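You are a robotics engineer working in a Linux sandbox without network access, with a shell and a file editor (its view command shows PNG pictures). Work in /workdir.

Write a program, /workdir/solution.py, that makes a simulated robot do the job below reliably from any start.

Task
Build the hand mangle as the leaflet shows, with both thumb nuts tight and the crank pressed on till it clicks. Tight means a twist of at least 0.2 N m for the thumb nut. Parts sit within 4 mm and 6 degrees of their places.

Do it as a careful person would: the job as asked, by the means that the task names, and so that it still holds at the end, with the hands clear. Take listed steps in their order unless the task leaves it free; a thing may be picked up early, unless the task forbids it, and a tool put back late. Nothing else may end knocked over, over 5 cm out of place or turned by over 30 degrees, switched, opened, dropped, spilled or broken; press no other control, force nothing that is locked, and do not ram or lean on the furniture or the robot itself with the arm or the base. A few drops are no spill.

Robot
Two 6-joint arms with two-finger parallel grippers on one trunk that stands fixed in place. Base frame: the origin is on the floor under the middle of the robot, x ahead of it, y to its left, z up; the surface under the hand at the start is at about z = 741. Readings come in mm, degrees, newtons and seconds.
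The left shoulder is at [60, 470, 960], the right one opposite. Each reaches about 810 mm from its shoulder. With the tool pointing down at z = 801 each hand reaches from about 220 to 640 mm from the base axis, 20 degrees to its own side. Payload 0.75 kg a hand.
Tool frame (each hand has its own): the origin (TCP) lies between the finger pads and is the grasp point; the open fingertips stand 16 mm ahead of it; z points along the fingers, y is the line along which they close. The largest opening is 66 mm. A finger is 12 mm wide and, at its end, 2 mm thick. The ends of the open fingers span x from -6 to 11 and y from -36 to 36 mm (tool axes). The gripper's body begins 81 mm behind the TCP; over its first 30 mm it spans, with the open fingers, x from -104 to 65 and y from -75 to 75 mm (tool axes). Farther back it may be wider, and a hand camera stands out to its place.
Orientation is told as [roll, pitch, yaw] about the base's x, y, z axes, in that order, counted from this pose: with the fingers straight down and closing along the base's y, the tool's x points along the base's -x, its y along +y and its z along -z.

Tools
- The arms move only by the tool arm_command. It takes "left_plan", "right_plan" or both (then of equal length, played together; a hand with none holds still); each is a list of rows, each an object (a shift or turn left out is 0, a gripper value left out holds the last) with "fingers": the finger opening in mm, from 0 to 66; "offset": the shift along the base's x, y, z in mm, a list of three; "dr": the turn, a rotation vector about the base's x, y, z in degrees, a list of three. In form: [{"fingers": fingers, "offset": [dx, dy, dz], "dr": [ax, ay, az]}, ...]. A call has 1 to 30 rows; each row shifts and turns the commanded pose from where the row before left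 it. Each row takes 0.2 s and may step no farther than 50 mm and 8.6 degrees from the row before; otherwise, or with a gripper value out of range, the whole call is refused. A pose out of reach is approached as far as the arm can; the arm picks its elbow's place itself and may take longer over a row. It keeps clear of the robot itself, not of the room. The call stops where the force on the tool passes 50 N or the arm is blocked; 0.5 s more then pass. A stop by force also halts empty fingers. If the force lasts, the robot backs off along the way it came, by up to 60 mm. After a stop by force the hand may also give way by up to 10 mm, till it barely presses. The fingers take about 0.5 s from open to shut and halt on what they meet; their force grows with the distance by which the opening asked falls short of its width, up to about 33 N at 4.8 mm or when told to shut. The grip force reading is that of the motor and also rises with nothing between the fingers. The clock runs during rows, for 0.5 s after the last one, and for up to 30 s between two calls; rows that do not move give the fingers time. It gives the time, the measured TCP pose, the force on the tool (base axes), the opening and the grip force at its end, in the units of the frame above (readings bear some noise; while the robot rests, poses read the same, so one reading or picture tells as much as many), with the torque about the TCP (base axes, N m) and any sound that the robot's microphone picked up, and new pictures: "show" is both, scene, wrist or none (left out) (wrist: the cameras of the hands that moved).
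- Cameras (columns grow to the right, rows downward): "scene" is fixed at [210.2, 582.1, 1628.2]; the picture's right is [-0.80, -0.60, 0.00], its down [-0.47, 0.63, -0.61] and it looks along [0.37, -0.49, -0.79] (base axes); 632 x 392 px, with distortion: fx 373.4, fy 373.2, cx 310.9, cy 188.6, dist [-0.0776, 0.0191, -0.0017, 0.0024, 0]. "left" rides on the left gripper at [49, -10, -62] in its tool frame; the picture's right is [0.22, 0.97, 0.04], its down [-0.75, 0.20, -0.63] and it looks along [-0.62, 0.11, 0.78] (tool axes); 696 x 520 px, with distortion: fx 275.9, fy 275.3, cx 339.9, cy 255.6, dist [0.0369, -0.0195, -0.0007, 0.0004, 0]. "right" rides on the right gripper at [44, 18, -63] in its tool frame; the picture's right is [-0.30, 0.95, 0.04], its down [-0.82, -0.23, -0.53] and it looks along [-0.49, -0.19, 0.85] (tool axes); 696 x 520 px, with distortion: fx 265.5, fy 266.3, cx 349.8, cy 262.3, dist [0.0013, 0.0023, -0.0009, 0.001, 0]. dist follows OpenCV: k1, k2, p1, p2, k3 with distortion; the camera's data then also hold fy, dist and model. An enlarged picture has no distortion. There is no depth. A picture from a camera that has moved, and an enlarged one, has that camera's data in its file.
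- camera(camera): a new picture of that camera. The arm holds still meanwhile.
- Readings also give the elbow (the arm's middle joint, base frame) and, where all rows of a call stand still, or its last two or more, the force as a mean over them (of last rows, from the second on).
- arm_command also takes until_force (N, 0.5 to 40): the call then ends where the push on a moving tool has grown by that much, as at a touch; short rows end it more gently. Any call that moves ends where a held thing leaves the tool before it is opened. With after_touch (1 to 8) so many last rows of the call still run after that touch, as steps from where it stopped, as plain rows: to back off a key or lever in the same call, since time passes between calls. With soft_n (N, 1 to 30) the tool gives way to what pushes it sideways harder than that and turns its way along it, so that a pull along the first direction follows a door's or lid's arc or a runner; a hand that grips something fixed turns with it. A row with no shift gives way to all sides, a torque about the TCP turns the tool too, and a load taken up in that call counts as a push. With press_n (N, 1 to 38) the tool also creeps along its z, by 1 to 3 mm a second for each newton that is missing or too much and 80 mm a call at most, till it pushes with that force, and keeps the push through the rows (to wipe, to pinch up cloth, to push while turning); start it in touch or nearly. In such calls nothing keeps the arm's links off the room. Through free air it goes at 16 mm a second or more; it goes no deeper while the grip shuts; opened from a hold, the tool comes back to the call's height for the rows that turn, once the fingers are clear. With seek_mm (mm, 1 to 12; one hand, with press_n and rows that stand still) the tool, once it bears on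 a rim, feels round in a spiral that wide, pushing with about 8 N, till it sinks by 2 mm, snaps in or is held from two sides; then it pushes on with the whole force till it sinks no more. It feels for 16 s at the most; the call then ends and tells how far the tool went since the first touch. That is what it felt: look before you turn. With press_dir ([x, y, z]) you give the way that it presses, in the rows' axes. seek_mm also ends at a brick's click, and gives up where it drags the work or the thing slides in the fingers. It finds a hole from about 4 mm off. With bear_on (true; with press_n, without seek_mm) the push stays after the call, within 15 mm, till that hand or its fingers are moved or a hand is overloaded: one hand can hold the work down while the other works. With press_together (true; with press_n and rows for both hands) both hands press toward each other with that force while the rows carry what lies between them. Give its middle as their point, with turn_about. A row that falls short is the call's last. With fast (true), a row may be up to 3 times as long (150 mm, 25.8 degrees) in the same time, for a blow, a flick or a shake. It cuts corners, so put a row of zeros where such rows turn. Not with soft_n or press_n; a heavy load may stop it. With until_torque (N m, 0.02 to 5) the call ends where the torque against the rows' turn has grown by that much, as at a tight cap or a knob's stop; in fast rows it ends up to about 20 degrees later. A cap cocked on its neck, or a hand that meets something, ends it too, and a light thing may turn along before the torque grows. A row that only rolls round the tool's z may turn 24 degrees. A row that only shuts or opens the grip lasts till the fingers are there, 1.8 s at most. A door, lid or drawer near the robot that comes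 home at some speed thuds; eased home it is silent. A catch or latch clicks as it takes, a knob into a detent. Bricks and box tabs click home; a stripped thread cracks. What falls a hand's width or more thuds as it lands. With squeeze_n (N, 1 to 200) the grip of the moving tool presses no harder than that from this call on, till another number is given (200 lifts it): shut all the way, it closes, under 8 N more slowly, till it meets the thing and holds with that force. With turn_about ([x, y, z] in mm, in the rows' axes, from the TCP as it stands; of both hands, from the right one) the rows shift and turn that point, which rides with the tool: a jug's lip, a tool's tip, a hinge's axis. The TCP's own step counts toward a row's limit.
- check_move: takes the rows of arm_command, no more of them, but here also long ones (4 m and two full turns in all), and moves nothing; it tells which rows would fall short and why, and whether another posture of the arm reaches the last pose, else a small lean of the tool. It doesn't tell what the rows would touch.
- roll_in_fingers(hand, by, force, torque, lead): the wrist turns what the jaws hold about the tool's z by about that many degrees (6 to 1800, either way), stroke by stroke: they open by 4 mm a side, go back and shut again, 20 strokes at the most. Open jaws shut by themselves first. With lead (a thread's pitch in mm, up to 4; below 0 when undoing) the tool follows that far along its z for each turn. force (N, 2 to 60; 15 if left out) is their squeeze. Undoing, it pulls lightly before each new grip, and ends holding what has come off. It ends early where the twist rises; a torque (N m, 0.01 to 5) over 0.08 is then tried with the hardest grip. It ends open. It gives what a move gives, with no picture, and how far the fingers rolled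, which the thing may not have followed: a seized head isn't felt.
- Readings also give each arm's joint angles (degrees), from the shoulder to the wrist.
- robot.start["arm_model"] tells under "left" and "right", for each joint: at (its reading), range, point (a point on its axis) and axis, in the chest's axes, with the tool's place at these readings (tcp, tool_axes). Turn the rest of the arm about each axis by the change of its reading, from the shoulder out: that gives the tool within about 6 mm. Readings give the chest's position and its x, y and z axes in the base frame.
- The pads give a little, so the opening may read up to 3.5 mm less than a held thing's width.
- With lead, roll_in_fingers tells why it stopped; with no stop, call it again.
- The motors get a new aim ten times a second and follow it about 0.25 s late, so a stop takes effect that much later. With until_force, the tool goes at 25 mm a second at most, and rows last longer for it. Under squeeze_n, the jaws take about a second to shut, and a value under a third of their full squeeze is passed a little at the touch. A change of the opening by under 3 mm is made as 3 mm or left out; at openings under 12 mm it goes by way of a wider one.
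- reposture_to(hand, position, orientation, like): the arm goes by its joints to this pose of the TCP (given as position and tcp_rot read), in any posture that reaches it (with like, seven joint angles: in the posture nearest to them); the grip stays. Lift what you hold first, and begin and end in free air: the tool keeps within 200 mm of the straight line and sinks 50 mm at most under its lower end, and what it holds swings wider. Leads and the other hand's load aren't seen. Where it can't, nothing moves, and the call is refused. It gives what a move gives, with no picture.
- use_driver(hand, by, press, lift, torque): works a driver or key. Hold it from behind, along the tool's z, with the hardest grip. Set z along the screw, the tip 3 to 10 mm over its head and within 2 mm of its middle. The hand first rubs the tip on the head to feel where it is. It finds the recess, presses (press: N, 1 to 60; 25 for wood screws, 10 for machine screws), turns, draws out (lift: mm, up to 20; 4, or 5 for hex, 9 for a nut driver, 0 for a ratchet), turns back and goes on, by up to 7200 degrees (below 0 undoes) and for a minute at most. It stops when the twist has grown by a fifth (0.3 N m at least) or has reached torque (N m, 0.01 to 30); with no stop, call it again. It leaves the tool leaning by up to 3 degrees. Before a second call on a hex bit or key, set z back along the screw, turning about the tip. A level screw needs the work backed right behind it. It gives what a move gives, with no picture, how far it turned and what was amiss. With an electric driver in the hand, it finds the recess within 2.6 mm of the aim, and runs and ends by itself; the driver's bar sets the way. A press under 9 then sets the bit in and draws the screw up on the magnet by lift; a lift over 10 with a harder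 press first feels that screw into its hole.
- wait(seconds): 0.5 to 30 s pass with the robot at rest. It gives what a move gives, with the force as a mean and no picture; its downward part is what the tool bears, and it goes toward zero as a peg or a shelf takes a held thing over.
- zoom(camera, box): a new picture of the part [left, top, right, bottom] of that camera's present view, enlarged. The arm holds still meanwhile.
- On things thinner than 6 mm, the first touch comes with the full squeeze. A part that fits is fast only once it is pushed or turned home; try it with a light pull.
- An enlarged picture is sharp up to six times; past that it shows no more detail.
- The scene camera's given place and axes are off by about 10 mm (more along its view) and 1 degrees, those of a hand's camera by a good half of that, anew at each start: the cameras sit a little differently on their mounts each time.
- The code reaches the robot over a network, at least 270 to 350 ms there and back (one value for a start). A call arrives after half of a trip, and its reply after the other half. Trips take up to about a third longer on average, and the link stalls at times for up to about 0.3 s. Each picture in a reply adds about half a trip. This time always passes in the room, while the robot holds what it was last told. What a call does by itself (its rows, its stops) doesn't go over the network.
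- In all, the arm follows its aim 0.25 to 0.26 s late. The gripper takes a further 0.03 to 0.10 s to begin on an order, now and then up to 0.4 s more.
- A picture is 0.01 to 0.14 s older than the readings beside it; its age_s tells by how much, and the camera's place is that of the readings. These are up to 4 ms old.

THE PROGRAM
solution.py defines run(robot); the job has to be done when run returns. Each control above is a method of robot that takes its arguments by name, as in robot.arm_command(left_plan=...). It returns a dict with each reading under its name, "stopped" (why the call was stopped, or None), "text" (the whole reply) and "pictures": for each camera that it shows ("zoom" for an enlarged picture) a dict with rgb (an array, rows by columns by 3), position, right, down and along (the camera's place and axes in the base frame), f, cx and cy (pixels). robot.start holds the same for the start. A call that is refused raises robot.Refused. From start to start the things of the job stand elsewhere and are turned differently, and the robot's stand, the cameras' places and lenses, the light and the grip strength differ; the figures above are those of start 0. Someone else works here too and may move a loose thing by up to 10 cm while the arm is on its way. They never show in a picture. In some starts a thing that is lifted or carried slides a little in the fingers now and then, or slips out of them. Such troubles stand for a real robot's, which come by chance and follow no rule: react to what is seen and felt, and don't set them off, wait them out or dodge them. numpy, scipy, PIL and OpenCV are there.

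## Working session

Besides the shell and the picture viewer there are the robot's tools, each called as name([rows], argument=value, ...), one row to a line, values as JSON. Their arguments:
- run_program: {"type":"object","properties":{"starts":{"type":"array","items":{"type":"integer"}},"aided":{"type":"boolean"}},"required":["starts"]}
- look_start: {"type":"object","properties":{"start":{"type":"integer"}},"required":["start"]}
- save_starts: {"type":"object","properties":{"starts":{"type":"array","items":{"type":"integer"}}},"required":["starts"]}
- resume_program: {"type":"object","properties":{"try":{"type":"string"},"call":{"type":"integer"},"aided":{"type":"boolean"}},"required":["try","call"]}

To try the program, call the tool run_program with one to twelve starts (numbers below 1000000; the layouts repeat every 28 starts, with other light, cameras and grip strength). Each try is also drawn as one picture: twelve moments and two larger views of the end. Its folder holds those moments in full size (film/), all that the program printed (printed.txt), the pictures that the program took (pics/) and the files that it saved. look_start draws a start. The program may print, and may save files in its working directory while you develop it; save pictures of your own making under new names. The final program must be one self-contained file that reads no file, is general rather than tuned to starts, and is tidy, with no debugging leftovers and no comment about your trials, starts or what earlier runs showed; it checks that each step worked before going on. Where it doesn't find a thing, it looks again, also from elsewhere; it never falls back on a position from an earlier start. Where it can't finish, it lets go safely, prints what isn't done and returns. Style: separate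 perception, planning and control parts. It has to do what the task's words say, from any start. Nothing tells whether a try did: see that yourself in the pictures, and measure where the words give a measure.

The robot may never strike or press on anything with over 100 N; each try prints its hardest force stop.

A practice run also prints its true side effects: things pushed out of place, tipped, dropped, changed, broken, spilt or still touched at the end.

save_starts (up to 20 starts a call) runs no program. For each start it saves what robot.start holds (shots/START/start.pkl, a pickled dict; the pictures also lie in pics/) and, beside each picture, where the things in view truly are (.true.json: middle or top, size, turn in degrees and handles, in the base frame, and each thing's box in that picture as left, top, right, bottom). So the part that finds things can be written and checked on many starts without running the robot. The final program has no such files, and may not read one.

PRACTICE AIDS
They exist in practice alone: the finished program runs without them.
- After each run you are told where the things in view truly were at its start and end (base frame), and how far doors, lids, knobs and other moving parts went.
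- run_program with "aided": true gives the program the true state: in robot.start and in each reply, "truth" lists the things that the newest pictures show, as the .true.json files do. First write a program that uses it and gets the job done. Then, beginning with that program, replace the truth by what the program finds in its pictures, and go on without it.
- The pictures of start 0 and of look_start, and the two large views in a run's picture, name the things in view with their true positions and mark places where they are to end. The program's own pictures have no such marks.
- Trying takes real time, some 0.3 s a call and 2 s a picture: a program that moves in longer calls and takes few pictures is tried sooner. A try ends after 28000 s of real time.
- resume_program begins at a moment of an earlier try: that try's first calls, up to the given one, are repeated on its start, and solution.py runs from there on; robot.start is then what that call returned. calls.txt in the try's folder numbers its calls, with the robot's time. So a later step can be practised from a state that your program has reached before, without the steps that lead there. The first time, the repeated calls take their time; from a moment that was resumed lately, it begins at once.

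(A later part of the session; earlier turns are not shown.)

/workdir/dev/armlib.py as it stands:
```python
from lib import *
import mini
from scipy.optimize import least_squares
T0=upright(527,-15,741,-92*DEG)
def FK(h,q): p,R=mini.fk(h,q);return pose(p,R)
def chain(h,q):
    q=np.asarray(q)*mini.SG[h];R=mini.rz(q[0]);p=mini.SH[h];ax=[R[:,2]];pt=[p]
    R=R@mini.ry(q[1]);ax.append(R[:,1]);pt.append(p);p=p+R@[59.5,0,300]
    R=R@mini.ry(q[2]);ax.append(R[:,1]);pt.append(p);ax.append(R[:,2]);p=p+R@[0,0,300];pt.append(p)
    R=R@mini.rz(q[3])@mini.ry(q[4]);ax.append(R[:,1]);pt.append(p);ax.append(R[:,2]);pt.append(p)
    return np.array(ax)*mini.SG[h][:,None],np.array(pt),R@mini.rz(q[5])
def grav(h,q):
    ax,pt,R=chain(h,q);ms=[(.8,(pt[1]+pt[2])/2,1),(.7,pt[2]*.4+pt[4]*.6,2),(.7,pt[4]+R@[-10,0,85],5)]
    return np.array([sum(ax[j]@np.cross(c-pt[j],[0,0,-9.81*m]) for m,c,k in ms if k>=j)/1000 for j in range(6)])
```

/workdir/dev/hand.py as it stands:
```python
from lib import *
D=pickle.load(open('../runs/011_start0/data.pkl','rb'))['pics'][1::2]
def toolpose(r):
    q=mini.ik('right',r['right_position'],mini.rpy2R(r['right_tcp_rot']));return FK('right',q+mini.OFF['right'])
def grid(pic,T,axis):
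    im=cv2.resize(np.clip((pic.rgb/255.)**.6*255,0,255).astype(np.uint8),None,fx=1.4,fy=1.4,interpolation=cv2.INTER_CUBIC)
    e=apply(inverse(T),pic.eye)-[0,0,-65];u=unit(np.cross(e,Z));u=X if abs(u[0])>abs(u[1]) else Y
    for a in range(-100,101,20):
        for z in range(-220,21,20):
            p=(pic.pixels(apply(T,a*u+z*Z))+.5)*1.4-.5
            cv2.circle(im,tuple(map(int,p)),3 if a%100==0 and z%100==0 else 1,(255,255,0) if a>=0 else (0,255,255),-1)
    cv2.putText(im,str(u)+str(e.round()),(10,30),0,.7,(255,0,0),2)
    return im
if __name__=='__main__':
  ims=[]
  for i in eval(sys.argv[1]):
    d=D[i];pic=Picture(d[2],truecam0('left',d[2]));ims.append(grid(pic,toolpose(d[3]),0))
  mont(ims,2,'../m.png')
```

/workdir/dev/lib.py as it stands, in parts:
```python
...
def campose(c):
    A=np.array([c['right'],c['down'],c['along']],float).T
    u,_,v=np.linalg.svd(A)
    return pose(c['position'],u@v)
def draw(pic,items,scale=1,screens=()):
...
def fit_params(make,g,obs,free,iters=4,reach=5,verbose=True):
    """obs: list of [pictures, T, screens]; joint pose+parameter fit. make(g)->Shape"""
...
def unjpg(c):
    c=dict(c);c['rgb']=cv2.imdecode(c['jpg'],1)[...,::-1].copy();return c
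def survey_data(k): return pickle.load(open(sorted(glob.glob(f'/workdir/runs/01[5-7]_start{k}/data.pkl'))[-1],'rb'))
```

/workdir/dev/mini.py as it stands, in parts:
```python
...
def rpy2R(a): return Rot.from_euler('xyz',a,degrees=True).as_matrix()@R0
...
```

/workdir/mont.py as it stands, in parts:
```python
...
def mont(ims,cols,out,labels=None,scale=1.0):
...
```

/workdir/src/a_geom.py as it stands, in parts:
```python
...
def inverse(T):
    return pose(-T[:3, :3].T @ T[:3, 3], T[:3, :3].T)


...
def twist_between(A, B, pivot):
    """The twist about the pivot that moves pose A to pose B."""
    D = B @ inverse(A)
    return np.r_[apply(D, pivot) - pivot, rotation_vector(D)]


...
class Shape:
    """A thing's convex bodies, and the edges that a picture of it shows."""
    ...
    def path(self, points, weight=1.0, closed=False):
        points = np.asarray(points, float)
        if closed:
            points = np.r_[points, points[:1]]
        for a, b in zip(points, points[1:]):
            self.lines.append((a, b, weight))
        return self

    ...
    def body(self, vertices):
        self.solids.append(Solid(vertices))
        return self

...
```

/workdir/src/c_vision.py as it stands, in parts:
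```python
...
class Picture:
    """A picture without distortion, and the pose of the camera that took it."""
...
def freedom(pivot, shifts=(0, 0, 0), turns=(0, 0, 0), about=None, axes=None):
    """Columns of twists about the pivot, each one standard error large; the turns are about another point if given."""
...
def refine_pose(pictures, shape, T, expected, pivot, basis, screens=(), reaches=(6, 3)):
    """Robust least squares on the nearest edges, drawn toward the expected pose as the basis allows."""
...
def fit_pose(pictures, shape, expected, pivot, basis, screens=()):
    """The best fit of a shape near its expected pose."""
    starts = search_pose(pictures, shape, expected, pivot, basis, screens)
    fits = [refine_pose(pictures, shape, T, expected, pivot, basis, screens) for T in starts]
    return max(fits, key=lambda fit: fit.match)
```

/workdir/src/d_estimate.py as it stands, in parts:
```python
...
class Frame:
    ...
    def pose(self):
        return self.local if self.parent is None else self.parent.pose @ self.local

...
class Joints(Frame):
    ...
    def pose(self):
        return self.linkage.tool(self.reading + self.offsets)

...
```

View /workdir/start0/pics/000_scene.png

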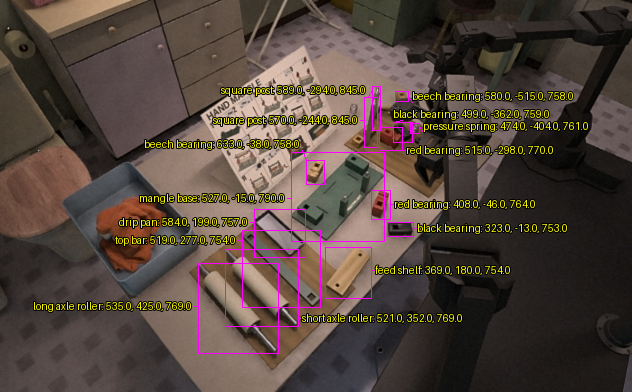

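View /workdir/leaf.png

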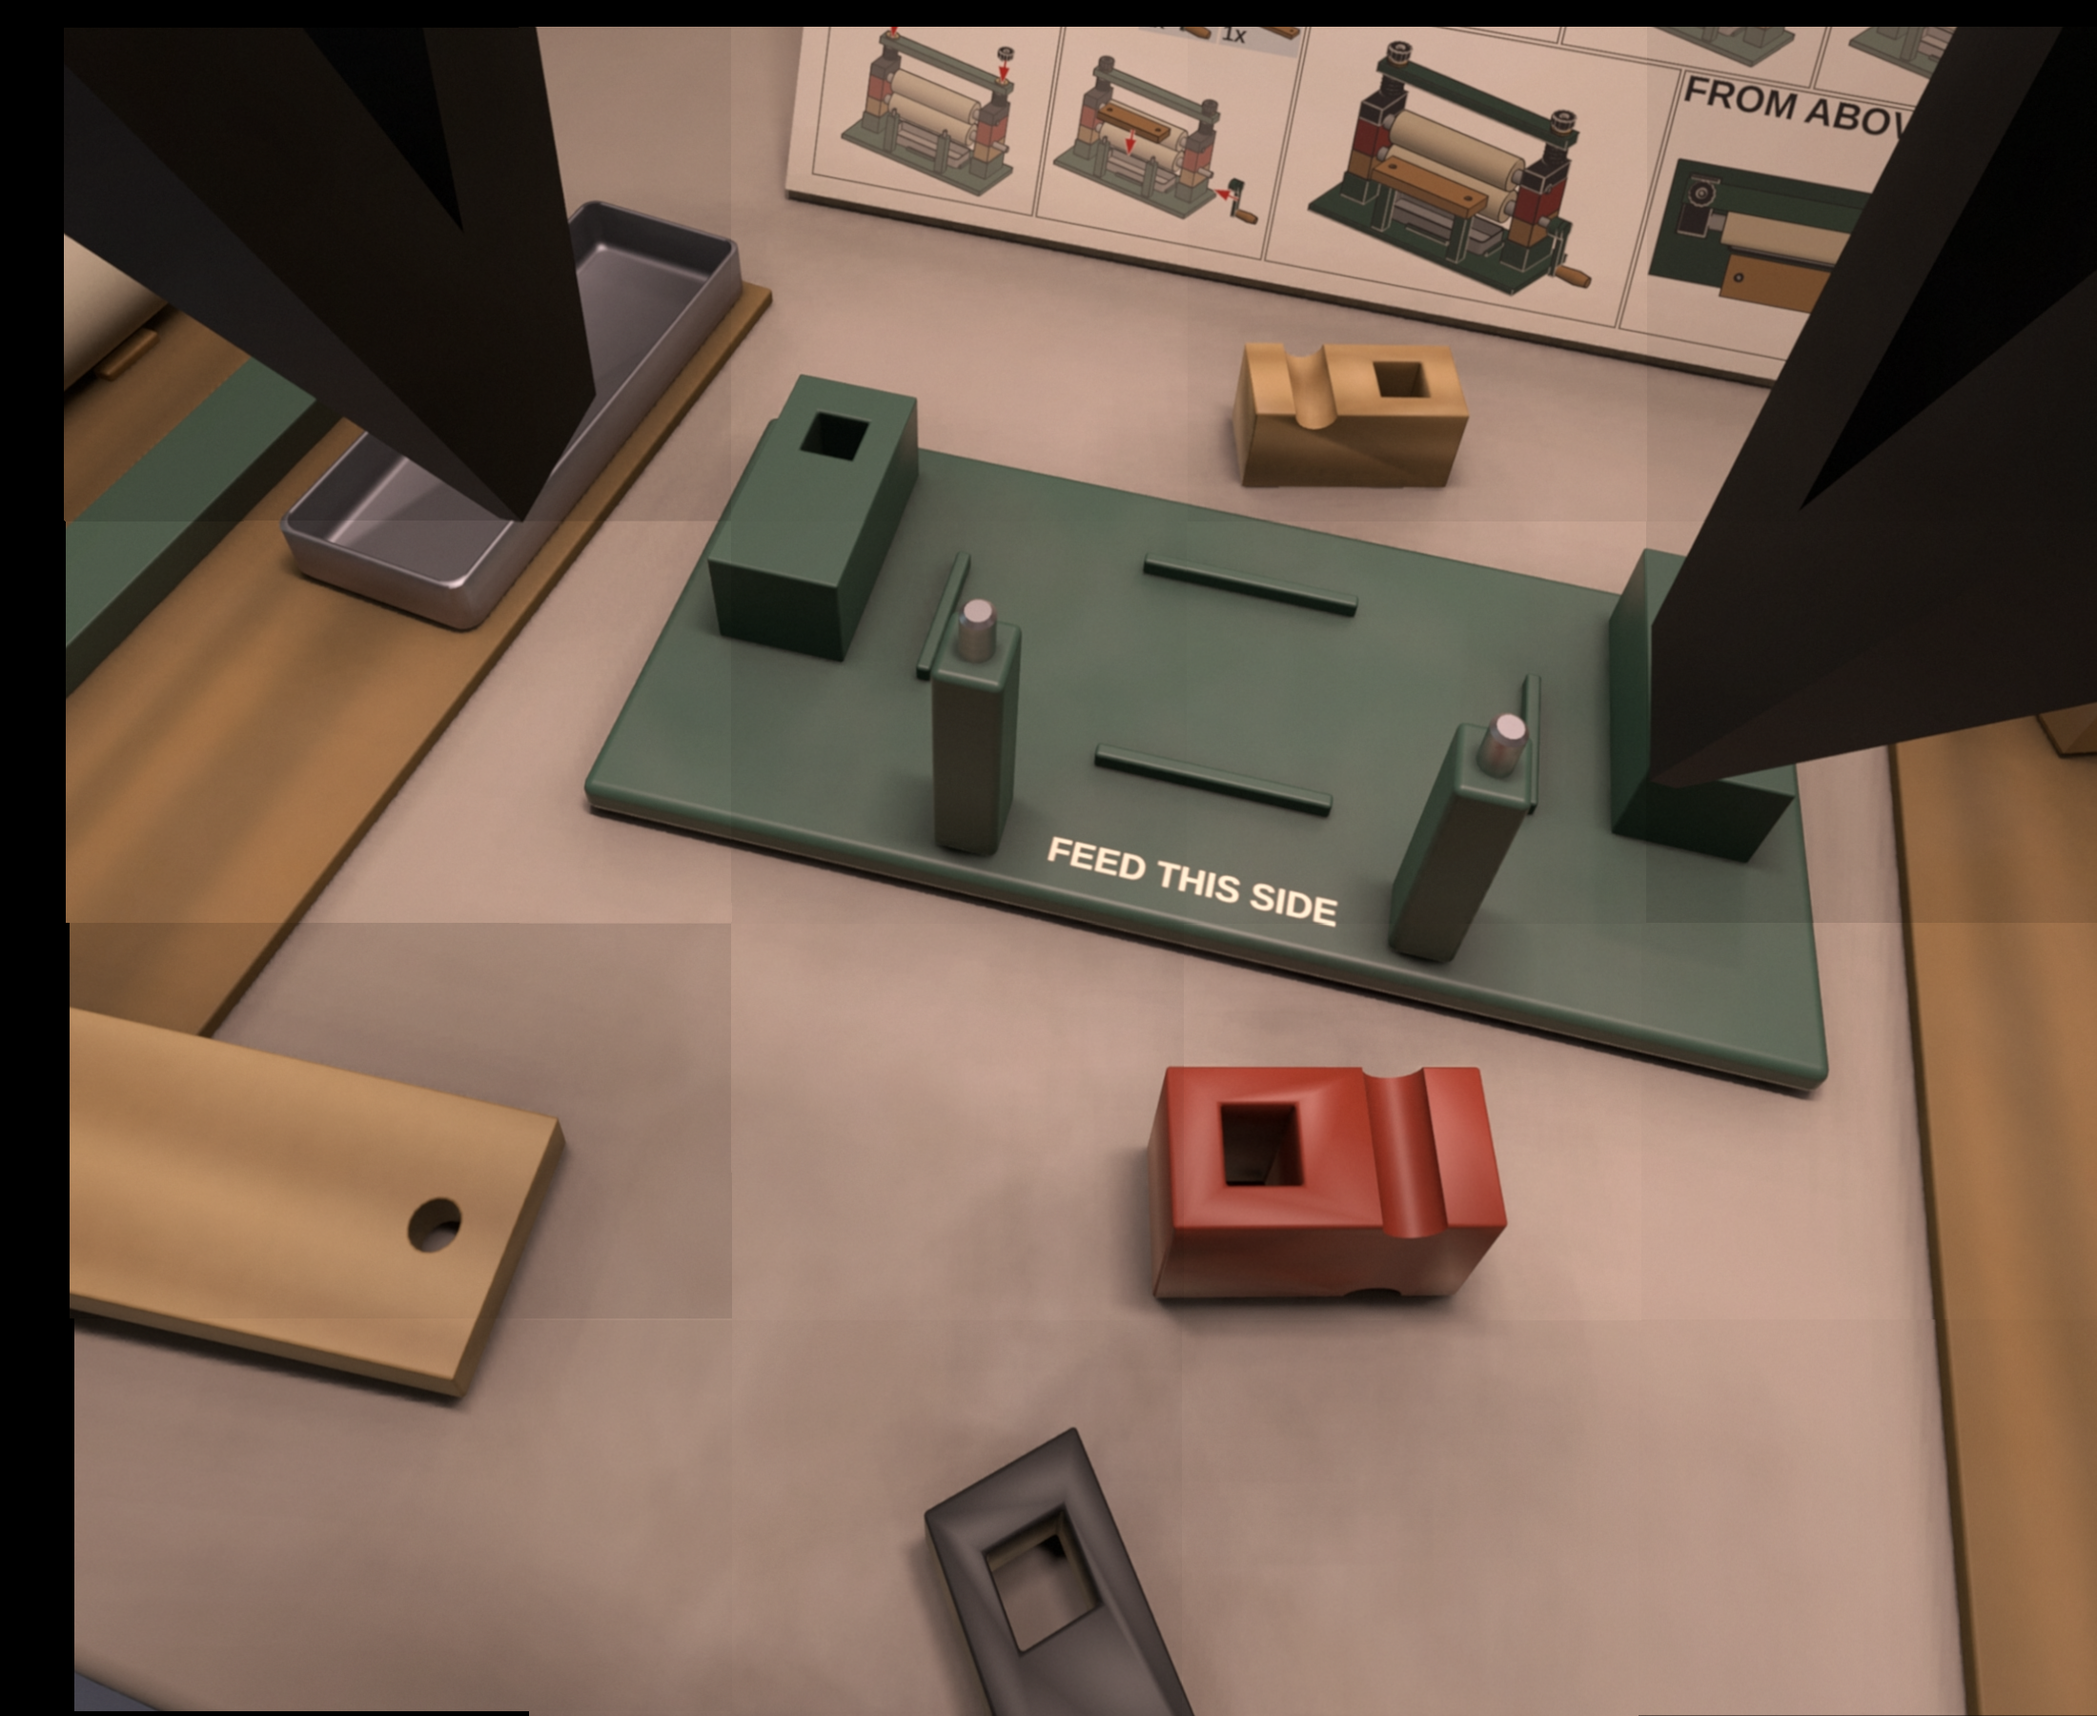

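```bash
cd /workdir && cat dev/cal1.py dev/run_survey.py dev/layouts.py; cat mont.py; python -c "
import json;d=json.load(open('shots/0/pics/000_scene.true.json'));print(json.dumps(d)[:3000])"; ls shots/0 shots/0/pics
```

```text
from lib import *
from layouts import layout
BS=base_shape();ims=[]
for k in (0,1,2,3,5,6,8,13,15,18):
    D=survey_data(k);s=D['start'];b=layout(k)[0];out=[];t=time.time()
    for h,cs in D['log'][1:]:
        M=inverse(pose(s[h+'_position'],mini.rpy2R(s[h+'_tcp_rot'])))@campose(s['pictures'][h])
        c=unjpg(cs[0]);p=Picture(c,campose(c),[f.placed(inverse(M)) for f in Gripper(M).fingers(66,4)])
        sc,T=EdgeField([p],(150,-480),(900,400),741,5).scan(BS,np.eye(4),2*np.pi,(0,),1)[0]
        f=fit_pose([p],BS,T,T[:3,3],freedom(T[:3,3],10,3))
        good=norm(f.pose[:2,3]-b['centre'][:2])<70 and abs(wrap(yaw_of(f.pose)-b['yaw']*DEG))<.2
        out.append('%2d/%2d%s'%(sc*100,f.match*100,' ' if good else '*'))
    print('%2d'%k,' '.join(out),round(time.time()-t,1))
import pickle
SURVEY={'right':[(290,-490,1070,-140,5,130),(450,-560,1100,-180,0,90),(350,-100,1070,-30,35,170),(390,-140,1060,-10,30,-20),(440,0,1040,100,40,150),(560,-170,1100,60,30,140),(520,-230,1040,110,50,-160),(400,-270,1050,60,50,-170),(340,-340,1080,-80,10,-170)],
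'left':[(500,480,1060,110,5,-150),(500,140,1040,30,40,140),(380,120,1030,60,25,170),(350,0,1030,-30,40,0),(390,130,1050,-100,45,-120),(480,190,1080,-90,50,170),(290,430,1100,-80,50,-110)]}
def run(robot):
    np.set_printoptions(suppress=True,precision=1)
    last=dict(robot.start);log=[];truth=[]
    lk={h:Linkage(np.add(last['arm_model'][h]['point'][1],last['chest position'])) for h in SURVEY}
    rd=lambda h:lk[h].joints(pose(last[h+'_position'],Rotation.from_euler('xyz',last[h+'_tcp_rot'],degrees=True).as_matrix()@DOWNWARD))
    sv={h:Servo(lk[h],rd(h)) for h in SURVEY}
    def go(h,v):
        a,b=sv[h].aim,lk[h].joints(leaning(*v))
        for n in range(2,99):
            Q=np.linspace(a,b,n);T=lk[h].tool(Q);tw=np.array([twist_between(A,B,A[:3,3]) for A,B in zip(T,T[1:])])
            if norm(tw[:,:3],axis=1).max()<46 and norm(tw[:,3:],axis=1).max()<8*DEG: break
        rows=sv[h].rows(Q[1:])
        for i in range(0,len(rows),30): last.update(robot.arm_command(**{h+'_plan':rows[i:i+30]}))
        print(h,v,twist_between(T[-1],lk[h].tool(rd(h)),T[-1,:3,3])*[1,1,1,57,57,57],last['stopped'],last['time_s']);sv[h].learn(rd(h))
    def pic(h,box=None):
        r=robot.zoom(camera=h,box=box) if box else robot.camera(camera=h);c=dict(r['pictures']['zoom' if box else h])
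        truth.append((last['time_s'],r.get('truth')))
        c['jpg']=cv2.imencode('.jpg',c.pop('rgb')[...,::-1],[cv2.IMWRITE_JPEG_QUALITY,97,cv2.IMWRITE_JPEG_SAMPLING_FACTOR,cv2.IMWRITE_JPEG_SAMPLING_FACTOR_444])[1];return c
    go('left',(280,500,1100,0,0));go('right',(280,-500,1100,0,0))
    log.append(('scene',[pic('scene')]))
    for h in SURVEY:
        for v in SURVEY[h]:
            go(h,v);log.append((h,[pic(h),pic(h,[0,0,368,275]),pic(h,[328,0,696,275])]))
        go(h,(280,500 if h=='left' else -500,1100,0,0))
    pickle.dump(dict(log=log,truth=truth,start=robot.start),open('data.pkl','wb'))
import json,glob,numpy as np
def layout(k):
    out=[]
    for f in glob.glob(f'/workdir/shots/{k}/pics/*.true.json'):
        for t in json.load(open(f))['things']:
            if not any(t['name']==o['name'] and t.get('centre')==o.get('centre') for o in out): out.append(t)
    return out
if __name__=='__main__':
    import collections
    for k in range(20):
        L=layout(k);b=[t for t in L if t['name']=='mangle base'][0]
        print(k,len(L),b['centre'][:2],b['yaw'],b['foot_top_z'][0],[ (t['name'],t.get('centre'),t.get('size'),t.get('yaw')) for t in L if not any(w in t['name'] for w in('mangle base','pan','shelf','top bar','roller','post','ch bearing','d bearing','k bearing','spring','washer','nut','crank'))])
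import sys,pickle
from PIL import Image,ImageDraw
def mont(ims,cols,out,labels=None,scale=1.0):
    ims=[i if isinstance(i,Image.Image) else Image.fromarray(i) for i in ims]
    if scale!=1: ims=[i.resize((int(i.width*scale),int(i.height*scale)),Image.LANCZOS) for i in ims]
    w=max(i.width for i in ims);h=max(i.height for i in ims)
    rows=(len(ims)+cols-1)//cols
    M=Image.new('RGB',(w*cols,h*rows))
    d=ImageDraw.Draw(M)
    for k,i in enumerate(ims):
        M.paste(i,((k%cols)*w,(k//cols)*h))
        if labels: d.text(((k%cols)*w+3,(k//cols)*h+3),str(labels[k]),fill=(255,255,0))
    M.save(out)
if __name__=='__main__':
    out=sys.argv[1];cols=int(sys.argv[2]);sc=float(sys.argv[3])
    mont([Image.open(f).convert('RGB') for f in sys.argv[4:]],cols,out,[f.split('/')[-1] for f in sys.argv[4:]],sc)
{"time_s": 0.0, "things": [{"name": "mangle base", "centre": [527.0, -15.0, 790.0], "size": [300.0, 130.0, 97.0], "yaw": -92.0, "tilt": 0, "foot_top_z": [741.0, 838.0], "box": [291, 152, 384, 241]}, {"name": "drip pan", "centre": [584.0, 199.0, 757.0], "size": [150.0, 56.0, 20.0], "yaw": 171.0, "tilt": 0, "foot_top_z": [747.0, 767.0], "box": [254, 209, 305, 257]}, {"name": "feed shelf", "centre": [369.0, 180.0, 754.0], "size": [140.0, 48.0, 15.0], "yaw": -90.0, "tilt": 4, "foot_top_z": [741.0, 766.0], "box": [325, 247, 371, 298]}, {"name": "top bar", "centre": [519.0, 277.0, 754.0], "size": [270.0, 28.0, 14.0], "yaw": 171.0, "tilt": 0, "foot_top_z": [747.0, 761.0], "box": [242, 230, 320, 307]}, {"name": "long axle roller", "centre": [535.0, 425.0, 769.0], "size": [44.0, 44.0, 296.0], "yaw": 81.0, "tilt": 90, "foot_top_z": [746.0, 792.0], "box": [198, 263, 278, 353]}, {"name": "short axle roller", "centre": [521.0, 352.0, 769.0], "size": [44.0, 44.0, 268.0], "yaw": 81.0,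 "tilt": 90, "foot_top_z": [746.0, 792.0], "box": [225, 249, 298, 326]}, {"name": "square post", "centre": [570.0, -244.0, 845.0], "size": [14.0, 14.0, 195.0], "yaw": -164.0, "tilt": 0, "foot_top_z": [747.0, 942.0], "box": [364, 97, 377, 147]}, {"name": "beech bearing", "centre": [633.0, -38.0, 758.0], "size": [30.0, 64.0, 33.0], "yaw": -167.0, "tilt": 0, "foot_top_z": [741.0, 774.0], "box": [306, 160, 324, 184]}, {"name": "red bearing", "centre": [515.0, -298.0, 770.0], "size": [30.0, 64.0, 44.0], "yaw": -92.0, "tilt": 0, "foot_top_z": [747.0, 792.0], "box": [379, 127, 402, 150]}, {"name": "black bearing", "centre": [499.0, -362.0, 759.0], "size": [30.0, 64.0, 23.0], "yaw": -118.0, "tilt": 0, "foot_top_z": [747.0, 770.0], "box": [393, 122, 412, 142]}, {"name": "pressure spring", "centre": [474.0, -404.0, 761.0], "size": [28.0, 28.0, 28.0], "yaw": 17.0, "tilt": 0, "foot_top_z": [747.0, 775.0], "box": [410, 123, 419, 133]}, {"name": "thick washer", "centre": [379.0, -339.0, 757.0], "size": [26.0, 26.0, 4.0], "yaw": 88.0, "tilt": 0, "foot_top_z": [755.0, 759.0]}, {"name": "square post", "centre": [589.0, -294.0, 845.0], "size": [14.0, 14.0, 195.0], "yaw": 2.0, "tilt": 0, "foot_top_z": [747.0, 942.0], "box": [372, 86, 380, 130]}, {"name": "beech bearing", "centre": [580.0, -515.0, 758.0], "size": [30.0, 64.0, 33.0], "yaw": -135.0, "tilt": 0, "foot_top_z": [741.0, 774.0], "box": [395, 91, 408, 101]}, {"name": "red bearing", "centre": [408.0, -46.0, 764.0], "size": [30.0, 64.0, 44.0], "yaw": 11.0, "tilt": 0, "foot_top_z": [741.0, 786.0], "box": [371, 190, 390, 219]}, {"name": "black bearing", "centre": [323.0, -13.0, 753.0], "size": [30.0, 64.0, 23.0], "yaw": -53.0, "tilt": 0, "foot_top_z": [741.0, 764.0], "box": [387, 222, 413, 236]}]}
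shots/0:
pics
start.pkl

shots/0/pics:
000_left.json
000_left.png
000_left.true.json
000_right.json
000_right.png
000_right.true.json
000_scene.json
000_scene.png
000_scene.true.json
```

```bash
cd /workdir && cat dev/hand3.py dev/kp.py dev/mini.py | head -120; ls -la runs/006_start0 runs/008_start0 runs/01[0-3]_start0 | grep -v '^total' | head -60
```

```text
from hand import *
xs=np.arange(-130,90,1.5);ys=np.arange(-90,90,1.5);zs=np.arange(-170,30,1.5)
G=np.stack(np.meshgrid(xs,ys,zs,indexing='ij'),-1).astype(np.float32).reshape(-1,3)
keep=np.ones(len(G),bool);ms=[]
for i,d in enumerate(D):
    pic=Picture(d[2],truecam0('left',d[2]));T=toolpose(d[3]);w=d[3]['right_gripper_width']
    im=pic.smooth;v=im.max(2);sat=(v-im.min(2))/(v+1)
    free=((v>115)|((v>55)&(im[...,0]-im[...,2]>18))|((v>50)&(im[...,1]-im[...,2]>8))).astype(np.uint8)
    ms.append(free*255)
    P=G[keep].copy();sel=np.ones(len(P),bool)
    if w<60: sel=(P[:,2]<-75)|(np.abs(P[:,0])>32)
    u=np.clip(np.rint(pic.pixels(apply(T,P))).astype(int),0,pic.size-1)
    k=np.flatnonzero(keep);keep[k[sel&(free[u[:,1],u[:,0]]>0)]]=False
V=keep.reshape(len(xs),len(ys),len(zs))
def show(A,a,b):
    im=cv2.cvtColor(cv2.resize(np.clip(A.T*12+60*(A.T>0),0,255).astype(np.uint8),None,fx=6,fy=6,interpolation=0),cv2.COLOR_GRAY2RGB)
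    for t in range(-180,100,20):
        cv2.line(im,(int((t-a[0]+.75)*4),0),(int((t-a[0]+.75)*4),2000),(0,120,0));cv2.putText(im,str(t),(int((t-a[0])*4)+2,12),0,.5,(255,255,0))
        cv2.line(im,(0,int((t-b[0]+.75)*4)),(2000,int((t-b[0]+.75)*4)),(0,120,0));cv2.putText(im,str(t),(0,int((t-b[0])*4)-2),0,.5,(255,255,0))
    return im
mont([show(V.sum(1),xs,zs),show(V.sum(0),ys,zs),show(V[:,:,zs>-75].sum(2),xs,ys),show(V[:,:,(zs<-75)&(zs>-140)].sum(2),xs,ys)],2,'../m.png')
from lib import *
from armlib import grav,chain
from scipy.optimize import least_squares
for st in range(4):
  L=pickle.load(open(f'../runs/012_start{st}/data.pkl','rb'))
  for h in('left','right'):
    Q=np.array([mini.qof(l[3],h) for l in L])*mini.SG[h];tau=[]
    for l,q in zip(L,Q):
        ax,pt,R=chain('right',q);p=mini.fk('right',q)[0];F=np.array(l[3][h+'_ft_force']);M=np.array(l[3][h+'_torque'])
        tau.append([a@(M+np.cross((p-o)/1000,F)) for a,o in zip(ax,pt)])
    tau=np.array(tau);C=np.array([l[0][h] for l in L])*mini.SG[h];E=np.degrees(Q-C)
    m=np.array([l[1]==1 for l in L])[1:];dT=np.diff(tau,axis=0)[m];dE=np.diff(E,axis=0)[m]
    k=(dT*dE).sum(0)/(dE*dE).sum(0)
    print(st,h[0],'kp',(k*57.3).round(0),'corr',np.array([np.corrcoef(dT[:,j],dE[:,j])[0,1] for j in range(6)]),'tau mean',tau.mean(0),'sd',tau.std(0))
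    if st==0 and h=='right':
        for i in range(1,14): print(tau[i],L[i][3][h+'_ft_force'])
import numpy as np, pickle
from scipy.spatial.transform import Rotation as Rot
R0=np.diag([-1.,1,-1])
def rpy2R(a): return Rot.from_euler('xyz',a,degrees=True).as_matrix()@R0
def R2rpy(R): return Rot.from_matrix(R@R0).as_euler('xyz',degrees=True)
class Bot:
    def __init__(s,robot):
        s.r=robot; s.last=dict(robot.start)
    def upd(s,r):
        s.last.update(r); return r
    def pos(s,h): return np.array(s.last[h+'_position'])
    def R(s,h): return rpy2R(s.last[h+'_tcp_rot'])
    def goto(s,h,p,rpy,step=40,fingers=None,**kw):
        d=np.array(p)-s.pos(h); rv=Rot.from_matrix(rpy2R(rpy)@s.R(h).T).as_rotvec(degrees=True)
        n=int(max(1,np.ceil(np.linalg.norm(d)/step),np.ceil(np.linalg.norm(rv)/8)))
        row={'offset':list(map(float,d/n)),'dr':list(map(float,rv/n))}
        if fingers is not None: row['fingers']=fingers
        r=s.upd(s.r.arm_command(**{h+'_plan':[row]*n},**kw))
        print('goto',h,p,rpy,'->',r[h+'_position'],r[h+'_tcp_rot'],r[h+'_ft_force'],r['stopped'],r['time_s'])
        return r
def proj(c,P):
    d=np.asarray(P,float)-c['position']
    x=d@c['right']/(d@c['along']);y=d@c['down']/(d@c['along'])
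    return np.array([c['f']*x+c['cx'],c['f']*y+c['cy']]).T
def rx(a): c,s=np.cos(a),np.sin(a); return np.array([[1,0,0],[0,c,-s],[0,s,c]])
def ry(a): c,s=np.cos(a),np.sin(a); return np.array([[c,0,s],[0,1,0],[-s,0,c]])
def rz(a): c,s=np.cos(a),np.sin(a); return np.array([[c,-s,0],[s,c,0],[0,0,1]])
SH={'left':np.array([60.,470,960]),'right':np.array([60.,-470,960])}
SG={'left':np.array([-1,1,1,-1,1,-1]),'right':np.ones(6)}
LIM=np.radians([[-175,175],[-104,70],[2,178],[-175,175],[-105,126],[-175,175]])
def fk(h,q):
    q=np.asarray(q)*SG[h]
    R=rz(q[0])@ry(q[1]); p=SH[h]+R@[59.5,0,300]
    R=R@ry(q[2]); p=p+R@[0,0,300]
    R=R@rz(q[3])@ry(q[4])@rz(q[5]); return p+R@[0,0,199.75],R
def ik(h,p,R,flip=False):
    w=np.asarray(p)-R[:,2]*199.75-SH[h]
    q0=np.arctan2(w[1],w[0]); r=np.hypot(w[0],w[1]); d=np.hypot(r,w[2]); L=np.hypot(59.5,300); a=np.arctan2(59.5,300)
    c=(d*d-L*L-9e4)/(600*L)
    if abs(c)>1: return None
    e=np.arccos(c); q1=np.arctan2(r,w[2])-np.arctan2(300*np.sin(e),L+300*np.cos(e))-a; q2=e+a
    M=(rz(q0)@ry(q1+q2)).T@R
    q4=np.arccos(np.clip(M[2,2],-1,1)); q3=np.arctan2(M[1,2],M[0,2]); q5=np.arctan2(M[2,1],-M[2,0])
    if flip: q4=-q4;q3+=np.pi;q5+=np.pi
    q=np.array([q0,q1,q2,q3,q4,q5]); q=(q+np.pi)%(2*np.pi)-np.pi
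    return q*SG[h]
def tool(az,tilt,roll=0):
    """fingers lean from straight down by tilt toward azimuth az"""
    return rz(np.radians(az))@ry(-np.radians(tilt))@R0@rz(np.radians(roll))
def qof(r,h): return np.radians(np.delete(r[h+'_joint angles'],2))
def pix(c,P):
    d=np.asarray(P,float)-c['position']
    x=d@c['right']/(d@c['along']);y=d@c['down']/(d@c['along'])
    if 'dist' in c:
        k1,k2,p1,p2,k3=c['dist'];r2=x*x+y*y;g=1+k1*r2+k2*r2*r2
        x,y=x*g+2*p1*x*y+p2*(r2+2*x*x),y*g+p1*(r2+2*y*y)+2*p2*x*y
    return np.array([c['f']*x+c['cx'],c.get('fy',c['f'])*y+c['cy']]).T
class Bot2(Bot):
    def __init__(s,robot):
        Bot.__init__(s,robot); s.cmd={h:(s.pos(h),s.R(h)) for h in SH}; s.log=[]; s.pics=[]
    def rows(s,h,poses,fingers=None):
        out=[];p0,Ra=s.cmd[h]
        for p,R in poses:
            row={'offset':list(map(float,p-p0)),'dr':list(map(float,Rot.from_matrix(R@Ra.T).as_rotvec(degrees=True)))}
            if fingers is not None: row['fingers']=fingers
            out.append(row);p0,Ra=p,R
        s.cmd[h]=(p0,Ra);return out
    def send(s,h,poses,fingers=None,**kw):
        rows=s.rows(h,poses,fingers)
        for i in range(0,len(rows),30):
            r=s.upd(s.r.arm_command(**{h+'_plan':rows[i:i+30]},**kw))
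        s.log.append((h,s.cmd[h],{k:v for k,v in r.items() if k!='pictures'}))
        extra=[l for l in r['text'].split('\n') if not l.startswith(('left_','right_','time_s','chest')) and 'allow a turn' not in l]
        if extra or r['stopped']: print('  >>',r['stopped'],extra)
        return r
    def jmove(s,h,p,R,fingers=None,**kw):
        qa=ik(h,*s.cmd[h]);qb=ik(h,p,R)
        assert qb is not None,(h,p)
        for n in range(1,200):
            poses=[fk(h,qa+(qb-qa)*k/n) for k in range(n+1)]
            if all(np.linalg.norm(a[0]-b[0])<45 and Rot.from_matrix(a[1]@b[1].T).magnitude()<np.radians(8.3) for a,b in zip(poses,poses[1:])): break
        return s.send(h,poses[1:],fingers,**kw)
    def line(s,h,p,R=None,step=30,fingers=None,**kw):
runs/006_start0:
drwxr-xr-x  2 agent agent    4096 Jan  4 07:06 .
drwxr-xr-x 39 agent agent    4096 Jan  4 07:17 ..
-rw-r--r--  1 agent agent    1325 Jan  1  1970 calls.txt
-rw-r--r--  1 agent agent 9982172 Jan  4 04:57 data.pkl
-rw-r--r--  1 agent agent 1208578 Jan  1  1970 film.png
-rw-r--r--  1 agent agent    5054 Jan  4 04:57 printed.txt
-rw-r--r--  1 agent agent    6482 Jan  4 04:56 solution.py

runs/008_start0:
drwxr-xr-x  2 agent agent    4096 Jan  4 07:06 .
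drwxr-xr-x 39 agent agent    4096 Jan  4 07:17 ..
-rw-r--r--  1 agent agent    4285 Jan  1  1970 calls.txt
-rw-r--r--  1 agent agent 6231397 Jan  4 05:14 data.pkl
-rw-r--r--  1 agent agent 1314090 Jan  1  1970 film.png
-rw-r--r--  1 agent agent       0 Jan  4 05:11 printed.txt
-rw-r--r--  1 agent agent    6397 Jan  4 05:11 solution.py

runs/010_start0:
drwxr-xr-x  2 agent agent     4096 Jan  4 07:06 .
drwxr-xr-x 39 agent agent     4096 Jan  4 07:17 ..
-rw-r--r--  1 agent agent     1043 Jan  1  1970 calls.txt
-rw-r--r--  1 agent agent 13982075 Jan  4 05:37 data.pkl
-rw-r--r--  1 agent agent  1429162 Jan  1  1970 film.png
-rw-r--r--  1 agent agent     6935 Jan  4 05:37 printed.txt
-rw-r--r--  1 agent agent     8824 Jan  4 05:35 solution.py

runs/011_start0:
drwxr-xr-x  2 agent agent     4096 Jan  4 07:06 .
drwxr-xr-x 39 agent agent     4096 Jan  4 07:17 ..
-rw-r--r--  1 agent agent      965 Jan  1  1970 calls.txt
-rw-r--r--  1 agent agent 26174649 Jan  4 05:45 data.pkl
-rw-r--r--  1 agent agent  1340561 Jan  1  1970 film.png
-rw-r--r--  1 agent agent       95 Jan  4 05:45 printed.txt
-rw-r--r--  1 agent agent     8230 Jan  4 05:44 solution.py

runs/012_start0:
drwxr-xr-x  2 agent agent    4096 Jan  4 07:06 .
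drwxr-xr-x 39 agent agent    4096 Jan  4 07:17 ..
-rw-r--r--  1 agent agent    3325 Jan  1  1970 calls.txt
-rw-r--r--  1 agent agent  643296 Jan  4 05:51 data.pkl
-rw-r--r--  1 agent agent 1548628 Jan  1  1970 film.png
-rw-r--r--  1 agent agent       0 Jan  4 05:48 printed.txt
-rw-r--r--  1 agent agent    9122 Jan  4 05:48 solution.py

runs/013_start0:
drwxr-xr-x  2 agent agent     4096 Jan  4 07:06 .
drwxr-xr-x 39 agent agent     4096 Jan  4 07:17 ..
-rw-r--r--  1 agent agent      687 Jan  1  1970 calls.txt
-rw-r--r--  1 agent agent 19563153 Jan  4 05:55 data.pkl
-rw-r--r--  1 agent agent  1193701 Jan  1  1970 film.png
-rw-r--r--  1 agent agent        0 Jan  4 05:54 printed.txt
-rw-r--r--  1 agent agent     8172 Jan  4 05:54 solution.py
```

```bash
cd /workdir/dev && cat > fm0.py <<'E'
from lib import *
ims=[];lab=[]
for k in (0,1,5):
    D=survey_data(k);s=D['start']
    for h in ('left','right'):
        ps=[Picture(unjpg(cs[0]),np.eye(4)) for hh,cs in D['log'][1:] if hh==h]
        a=np.array([p.rgb for p in ps],float)
        m=a.mean(0)
        ims.append((255*(m/255)**.6).astype(np.uint8));lab.append(f'{k} {h}')
mont(ims,2,'../m.png',lab)
E
python fm0.py
```

```text
(no output)
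```

View /workdir/m.png

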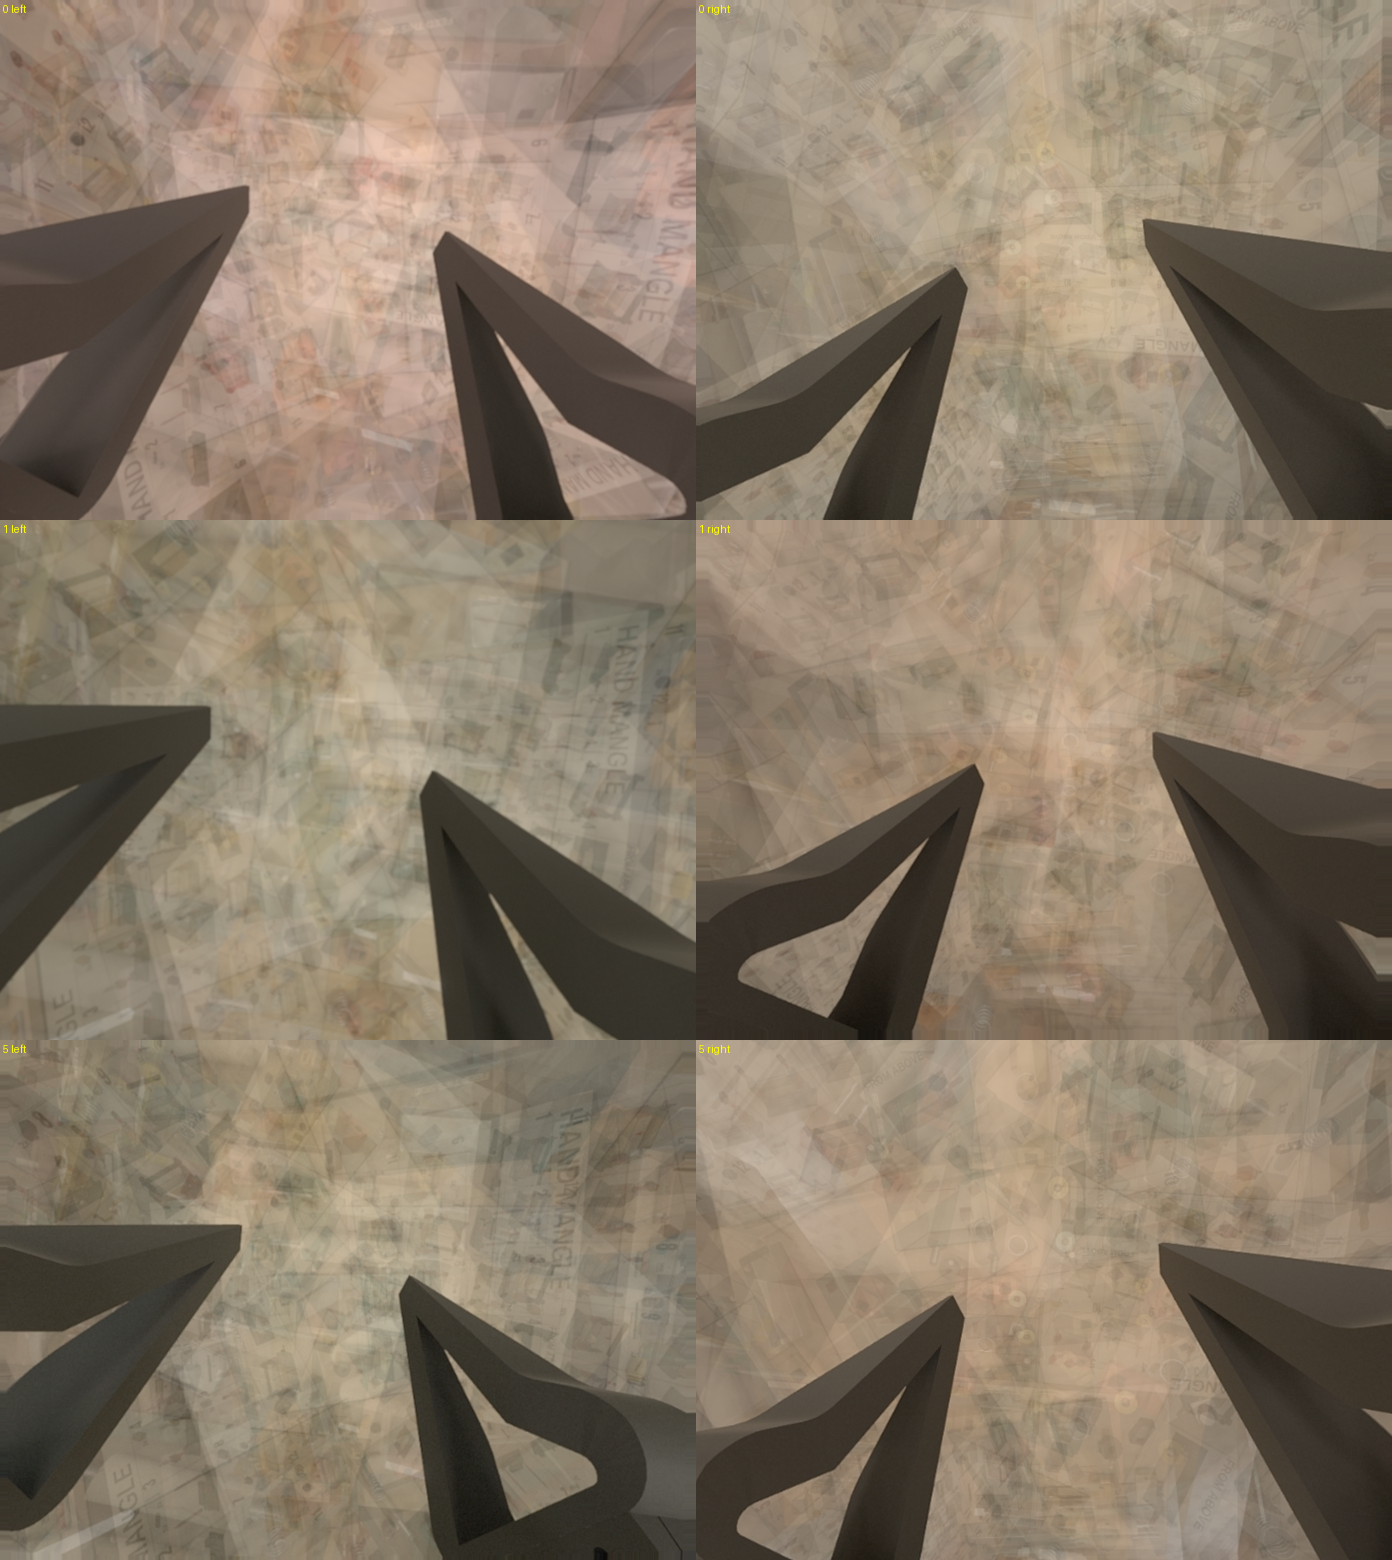

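```bash
cd /workdir/dev && cat > fm1.py <<'E'
from lib import *
obs=[];lab=[]
for k in (0,1,2,3,5,6,8,13,15,18):
    D=survey_data(k);s=D['start']
    for h in ('left','right'):
        M=inverse(pose(s[h+'_position'],mini.rpy2R(s[h+'_tcp_rot'])))@campose(s['pictures'][h])
        cs=[unjpg(cs[0]) for hh,cs in D['log'][1:] if hh==h]
        c=dict(cs[0]);c['rgb']=np.mean([x['rgb'] for x in cs],0).astype(np.uint8)
        obs.append([[Picture(c,M)],np.eye(4),()]);lab.append(f'{k} {h} {s[h+"_gripper_width"]}')
def make(g):
    sh=Shape()
    for side in(-1,1):
        def sec(d): 
            z=15.5-d
            return [(g['xl']-g['sl']*d/30,side*(33+g['yi']+g['sif']*d/30),z),(g['xh']+g['sh']*d/30,side*(33+g['yi']+g['si']*d/30),z),
                    (g['xh']+g['sh']*d/30,side*(33+g['yo']+g['son']*d/30),z),(g['xl']-g['sl']*d/30,side*(33+g['yo']+g['so']*d/30),z)]
        a,b,c=sec(0),sec(30),sec(50)
        sh.body(a+c).path([b[3],a[3],a[0],a[1],c[1]]).path([a[0],a[1]],3)
    return sh
g=dict(xl=-2.5,xh=9,yi=0,yo=2.2,sl=9.3,sh=9.9,si=1.5,sif=1.5,so=10.8,son=10.8)
pv=np.array([3.,0,5])
for o in obs: o[1]=fit_pose(o[0],make(g),np.eye(4),pv,freedom(pv,5,1)).pose
for it in range(8):
    g=fit_params(make,g,obs,['xl','yo','sl','sh','si','so'],3,4 if it<2 else 3)
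    g['sif']=g['si'];g['son']=g['so']
    tw=np.array([twist_between(np.eye(4),o[1],o[0][0].eye) for o in obs])*[1,1,1,57.3,57.3,57.3]
    print(tw.mean(0),tw.std(0))
for l,t,o in zip(lab,tw,obs):
    f=refine_pose(o[0],make(g),o[1],np.eye(4),pv,freedom(pv,5,.6,about=o[0][0].eye),reaches=(3,2))
    print(l,t,round(f.match,2),o[0][0].eye,twist_between(np.eye(4),f.pose,pv)*[1,1,1,57.3,57.3,57.3])
mont([draw(o[0][0],[(make(g),o[1])],2)[300:800,300:1100] for o in obs[:6]],2,'../m.png',lab)
E
python fm1.py
```

```text
{'xl': (-2.18, 0.16), 'yo': (2.2, 1.83), 'sl': (9.3, 1.83), 'sh': (8.79, 0.41), 'si': (3.72, 0.82), 'so': (10.8, 1.83)}
[-0.31 -2.19  3.45 -0.13 -0.54 -0.01] [3.6  7.83 5.78 3.08 1.05 1.29]
{'xl': (-2.4, 0.13), 'yo': (2.2, 1.83), 'sl': (9.3, 1.83), 'sh': (8.41, 0.4), 'si': (3.77, 0.79), 'so': (10.8, 1.83)}
[ 0.47 -2.36  3.76 -0.2  -1.06 -0.07] [3.59 7.85 5.79 3.04 1.03 1.28]
{'xl': (-2.41, 0.14), 'yo': (2.2, 1.83), 'sl': (9.3, 1.83), 'sh': (8.4, 0.4), 'si': (4.22, 0.79), 'so': (10.8, 1.83)}
[ 0.48 -2.45  3.68 -0.25 -1.04 -0.09] [3.6  7.78 5.8  2.99 1.02 1.25]
{'xl': (-2.38, 0.14), 'yo': (2.2, 1.83), 'sl': (9.3, 1.83), 'sh': (8.49, 0.4), 'si': (4.0, 0.79), 'so': (10.8, 1.83)}
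[ 0.35 -2.46  3.56 -0.26 -0.93 -0.1 ] [3.6  7.74 5.79 2.96 1.02 1.24]
{'xl': (-2.37, 0.14), 'yo': (2.2, 1.83), 'sl': (9.3, 1.83), 'sh': (8.5, 0.4), 'si': (4.1, 0.78), 'so': (10.8, 1.83)}
[ 0.26 -2.45  3.56 -0.24 -0.88 -0.1 ] [3.6  7.78 5.79 2.98 1.02 1.25]
{'xl': (-2.38, 0.14), 'yo': (2.2, 1.83), 'sl': (9.3, 1.83), 'sh': (8.64, 0.4), 'si': (3.98, 0.78), 'so': (10.8, 1.83)}
[ 0.08 -2.47  3.47 -0.25 -0.75 -0.11] [3.59 7.79 5.79 3.   1.03 1.26]
{'xl': (-2.4, 0.14), 'yo': (2.2, 1.83), 'sl': (9.3, 1.83), 'sh': (8.42, 0.4), 'si': (4.29, 0.78), 'so': (10.8, 1.83)}
[ 0.23 -2.45  3.53 -0.25 -0.86 -0.1 ] [3.61 7.77 5.79 2.98 1.02 1.25]
{'xl': (-2.43, 0.15), 'yo': (2.2, 1.83), 'sl': (9.3, 1.83), 'sh': (8.53, 0.4), 'si': (3.9, 0.79), 'so': (10.8, 1.83)}
[ 0.49 -2.42  3.68 -0.24 -1.05 -0.08] [3.6  7.76 5.8  2.97 1.02 1.24]
0 left 66.0 [-0.8  -4.39  5.91 -2.18 -1.92 -0.62] 0.83 [ 49.37 -10.7  -60.65] [-2.48 -0.92  3.72 -0.95 -1.3   0.53]
0 right 66.0 [-4.01  7.73  3.2   3.5  -0.96  1.63] 0.75 [ 43.43  18.1  -63.63] [-3.93  1.43  0.63  0.74 -0.19 -0.5 ]
1 left 65.9 [  6.54 -10.75  -3.84   1.16  -0.56  -0.02] 0.94 [ 49.82  -9.98 -63.15] [  5.91 -12.26  -4.11   0.8   -0.47  -0.29]
1 right 65.9 [ -3.11 -15.34  -1.62  -4.66   0.52  -1.97] 0.67 [ 48.67  10.61 -64.42] [-3.18 -6.69  1.15 -0.27 -0.65  0.39]
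2 left 66.0 [-2.14 -4.53  5.35  0.01 -2.66  0.02] 0.91 [ 48.2   -5.89 -60.98] [-4.98 -4.56  3.19 -0.01 -2.24  0.  ]
2 right 66.0 [-5.49  9.94 13.44  2.67 -3.28  1.13] 0.67 [ 52.75  20.58 -67.76] [-8.53  4.53  8.74 -0.33 -1.07 -0.33]
3 left 66.0 [-2.92 -9.99  1.61 -2.79 -0.78 -1.26] 0.82 [ 43.55 -17.56 -62.54] [-2.98 -5.03 -0.2  -0.78 -0.24  0.41]
3 right 66.0 [ -1.59 -12.13   1.42  -3.45   1.16  -1.54] 0.72 [ 49.2   17.17 -66.45] [-1.07 -5.53  4.78  0.03  0.22  0.13]
5 left 66.0 [ 2.7  -2.94  6.63 -1.08 -0.04 -0.52] 0.95 [ 49.34  -7.45 -64.7 ] [ 2.77 -0.92  6.37 -0.36  0.    0.04]
5 right 66.0 [ 3.26  7.95  5.36  2.68 -1.57  0.47] 0.81 [ 53.06  14.88 -66.93] [ 1.79  3.57  3.01  1.   -0.89 -0.89]
6 left 66.0 [  7.14 -11.27  -4.48  -2.23  -0.91  -0.82] 0.88 [ 50.99 -18.21 -62.33] [ 6.59 -7.46 -6.17 -0.99 -0.7   0.26]
6 right 66.0 [ 4.01  2.71  0.92  2.56 -1.61  1.31] 0.78 [ 52.37  10.71 -62.17] [ 2.98 -2.07 -1.33  0.74 -0.81 -0.34]
8 left 65.9 [ 1.26 -2.33 10.11 -3.54 -0.31 -1.31] 0.81 [ 47.77 -13.67 -62.11] [ 1.77  3.68  8.25 -1.04  0.07  0.55]
8 right 65.9 [-4.35  6.63 12.9   3.25 -1.46  1.24] 0.76 [ 48.37  17.55 -67.64] [-5.2   0.55  9.86  0.45 -0.4  -0.6 ]
13 left 66.1 [-1.72 -7.64 12.3  -3.63 -2.27 -1.68] 0.72 [ 50.03 -18.81 -60.87] [-2.97 -0.87  8.1  -0.17 -0.76  0.44]
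13 right 66.1 [ 4.71  3.48  4.36  2.61 -1.06  1.33] 0.86 [ 54.78  11.11 -66.34] [ 4.13 -1.55  2.59  0.97 -0.64 -0.25]
15 left 66.0 [ 1.26 -9.12  1.25 -3.52 -1.32 -1.62] 0.76 [ 48.16 -19.67 -63.1 ] [ 1.09 -2.73 -1.76 -0.78 -0.45  0.65]
15 right 66.0 [ 0.74  5.44 -1.96  4.19 -0.38  2.08] 0.75 [ 43.71  17.1  -62.82] [ 1.84 -2.12 -4.58  0.86  0.22 -0.42]
18 left 65.9 [ 0.35 -7.48  8.35 -3.07 -0.35 -0.49] 0.85 [ 46.87 -16.6  -66.54] [ 0.38 -2.58  6.71 -1.13 -0.04  0.87]
18 right 65.9 [ 4.01  5.55 -7.71  2.82 -1.25  0.97] 0.81 [ 47.31  13.19 -62.6 ] [ 3.22  0.83 -9.67  1.11 -0.77 -0.49]
```

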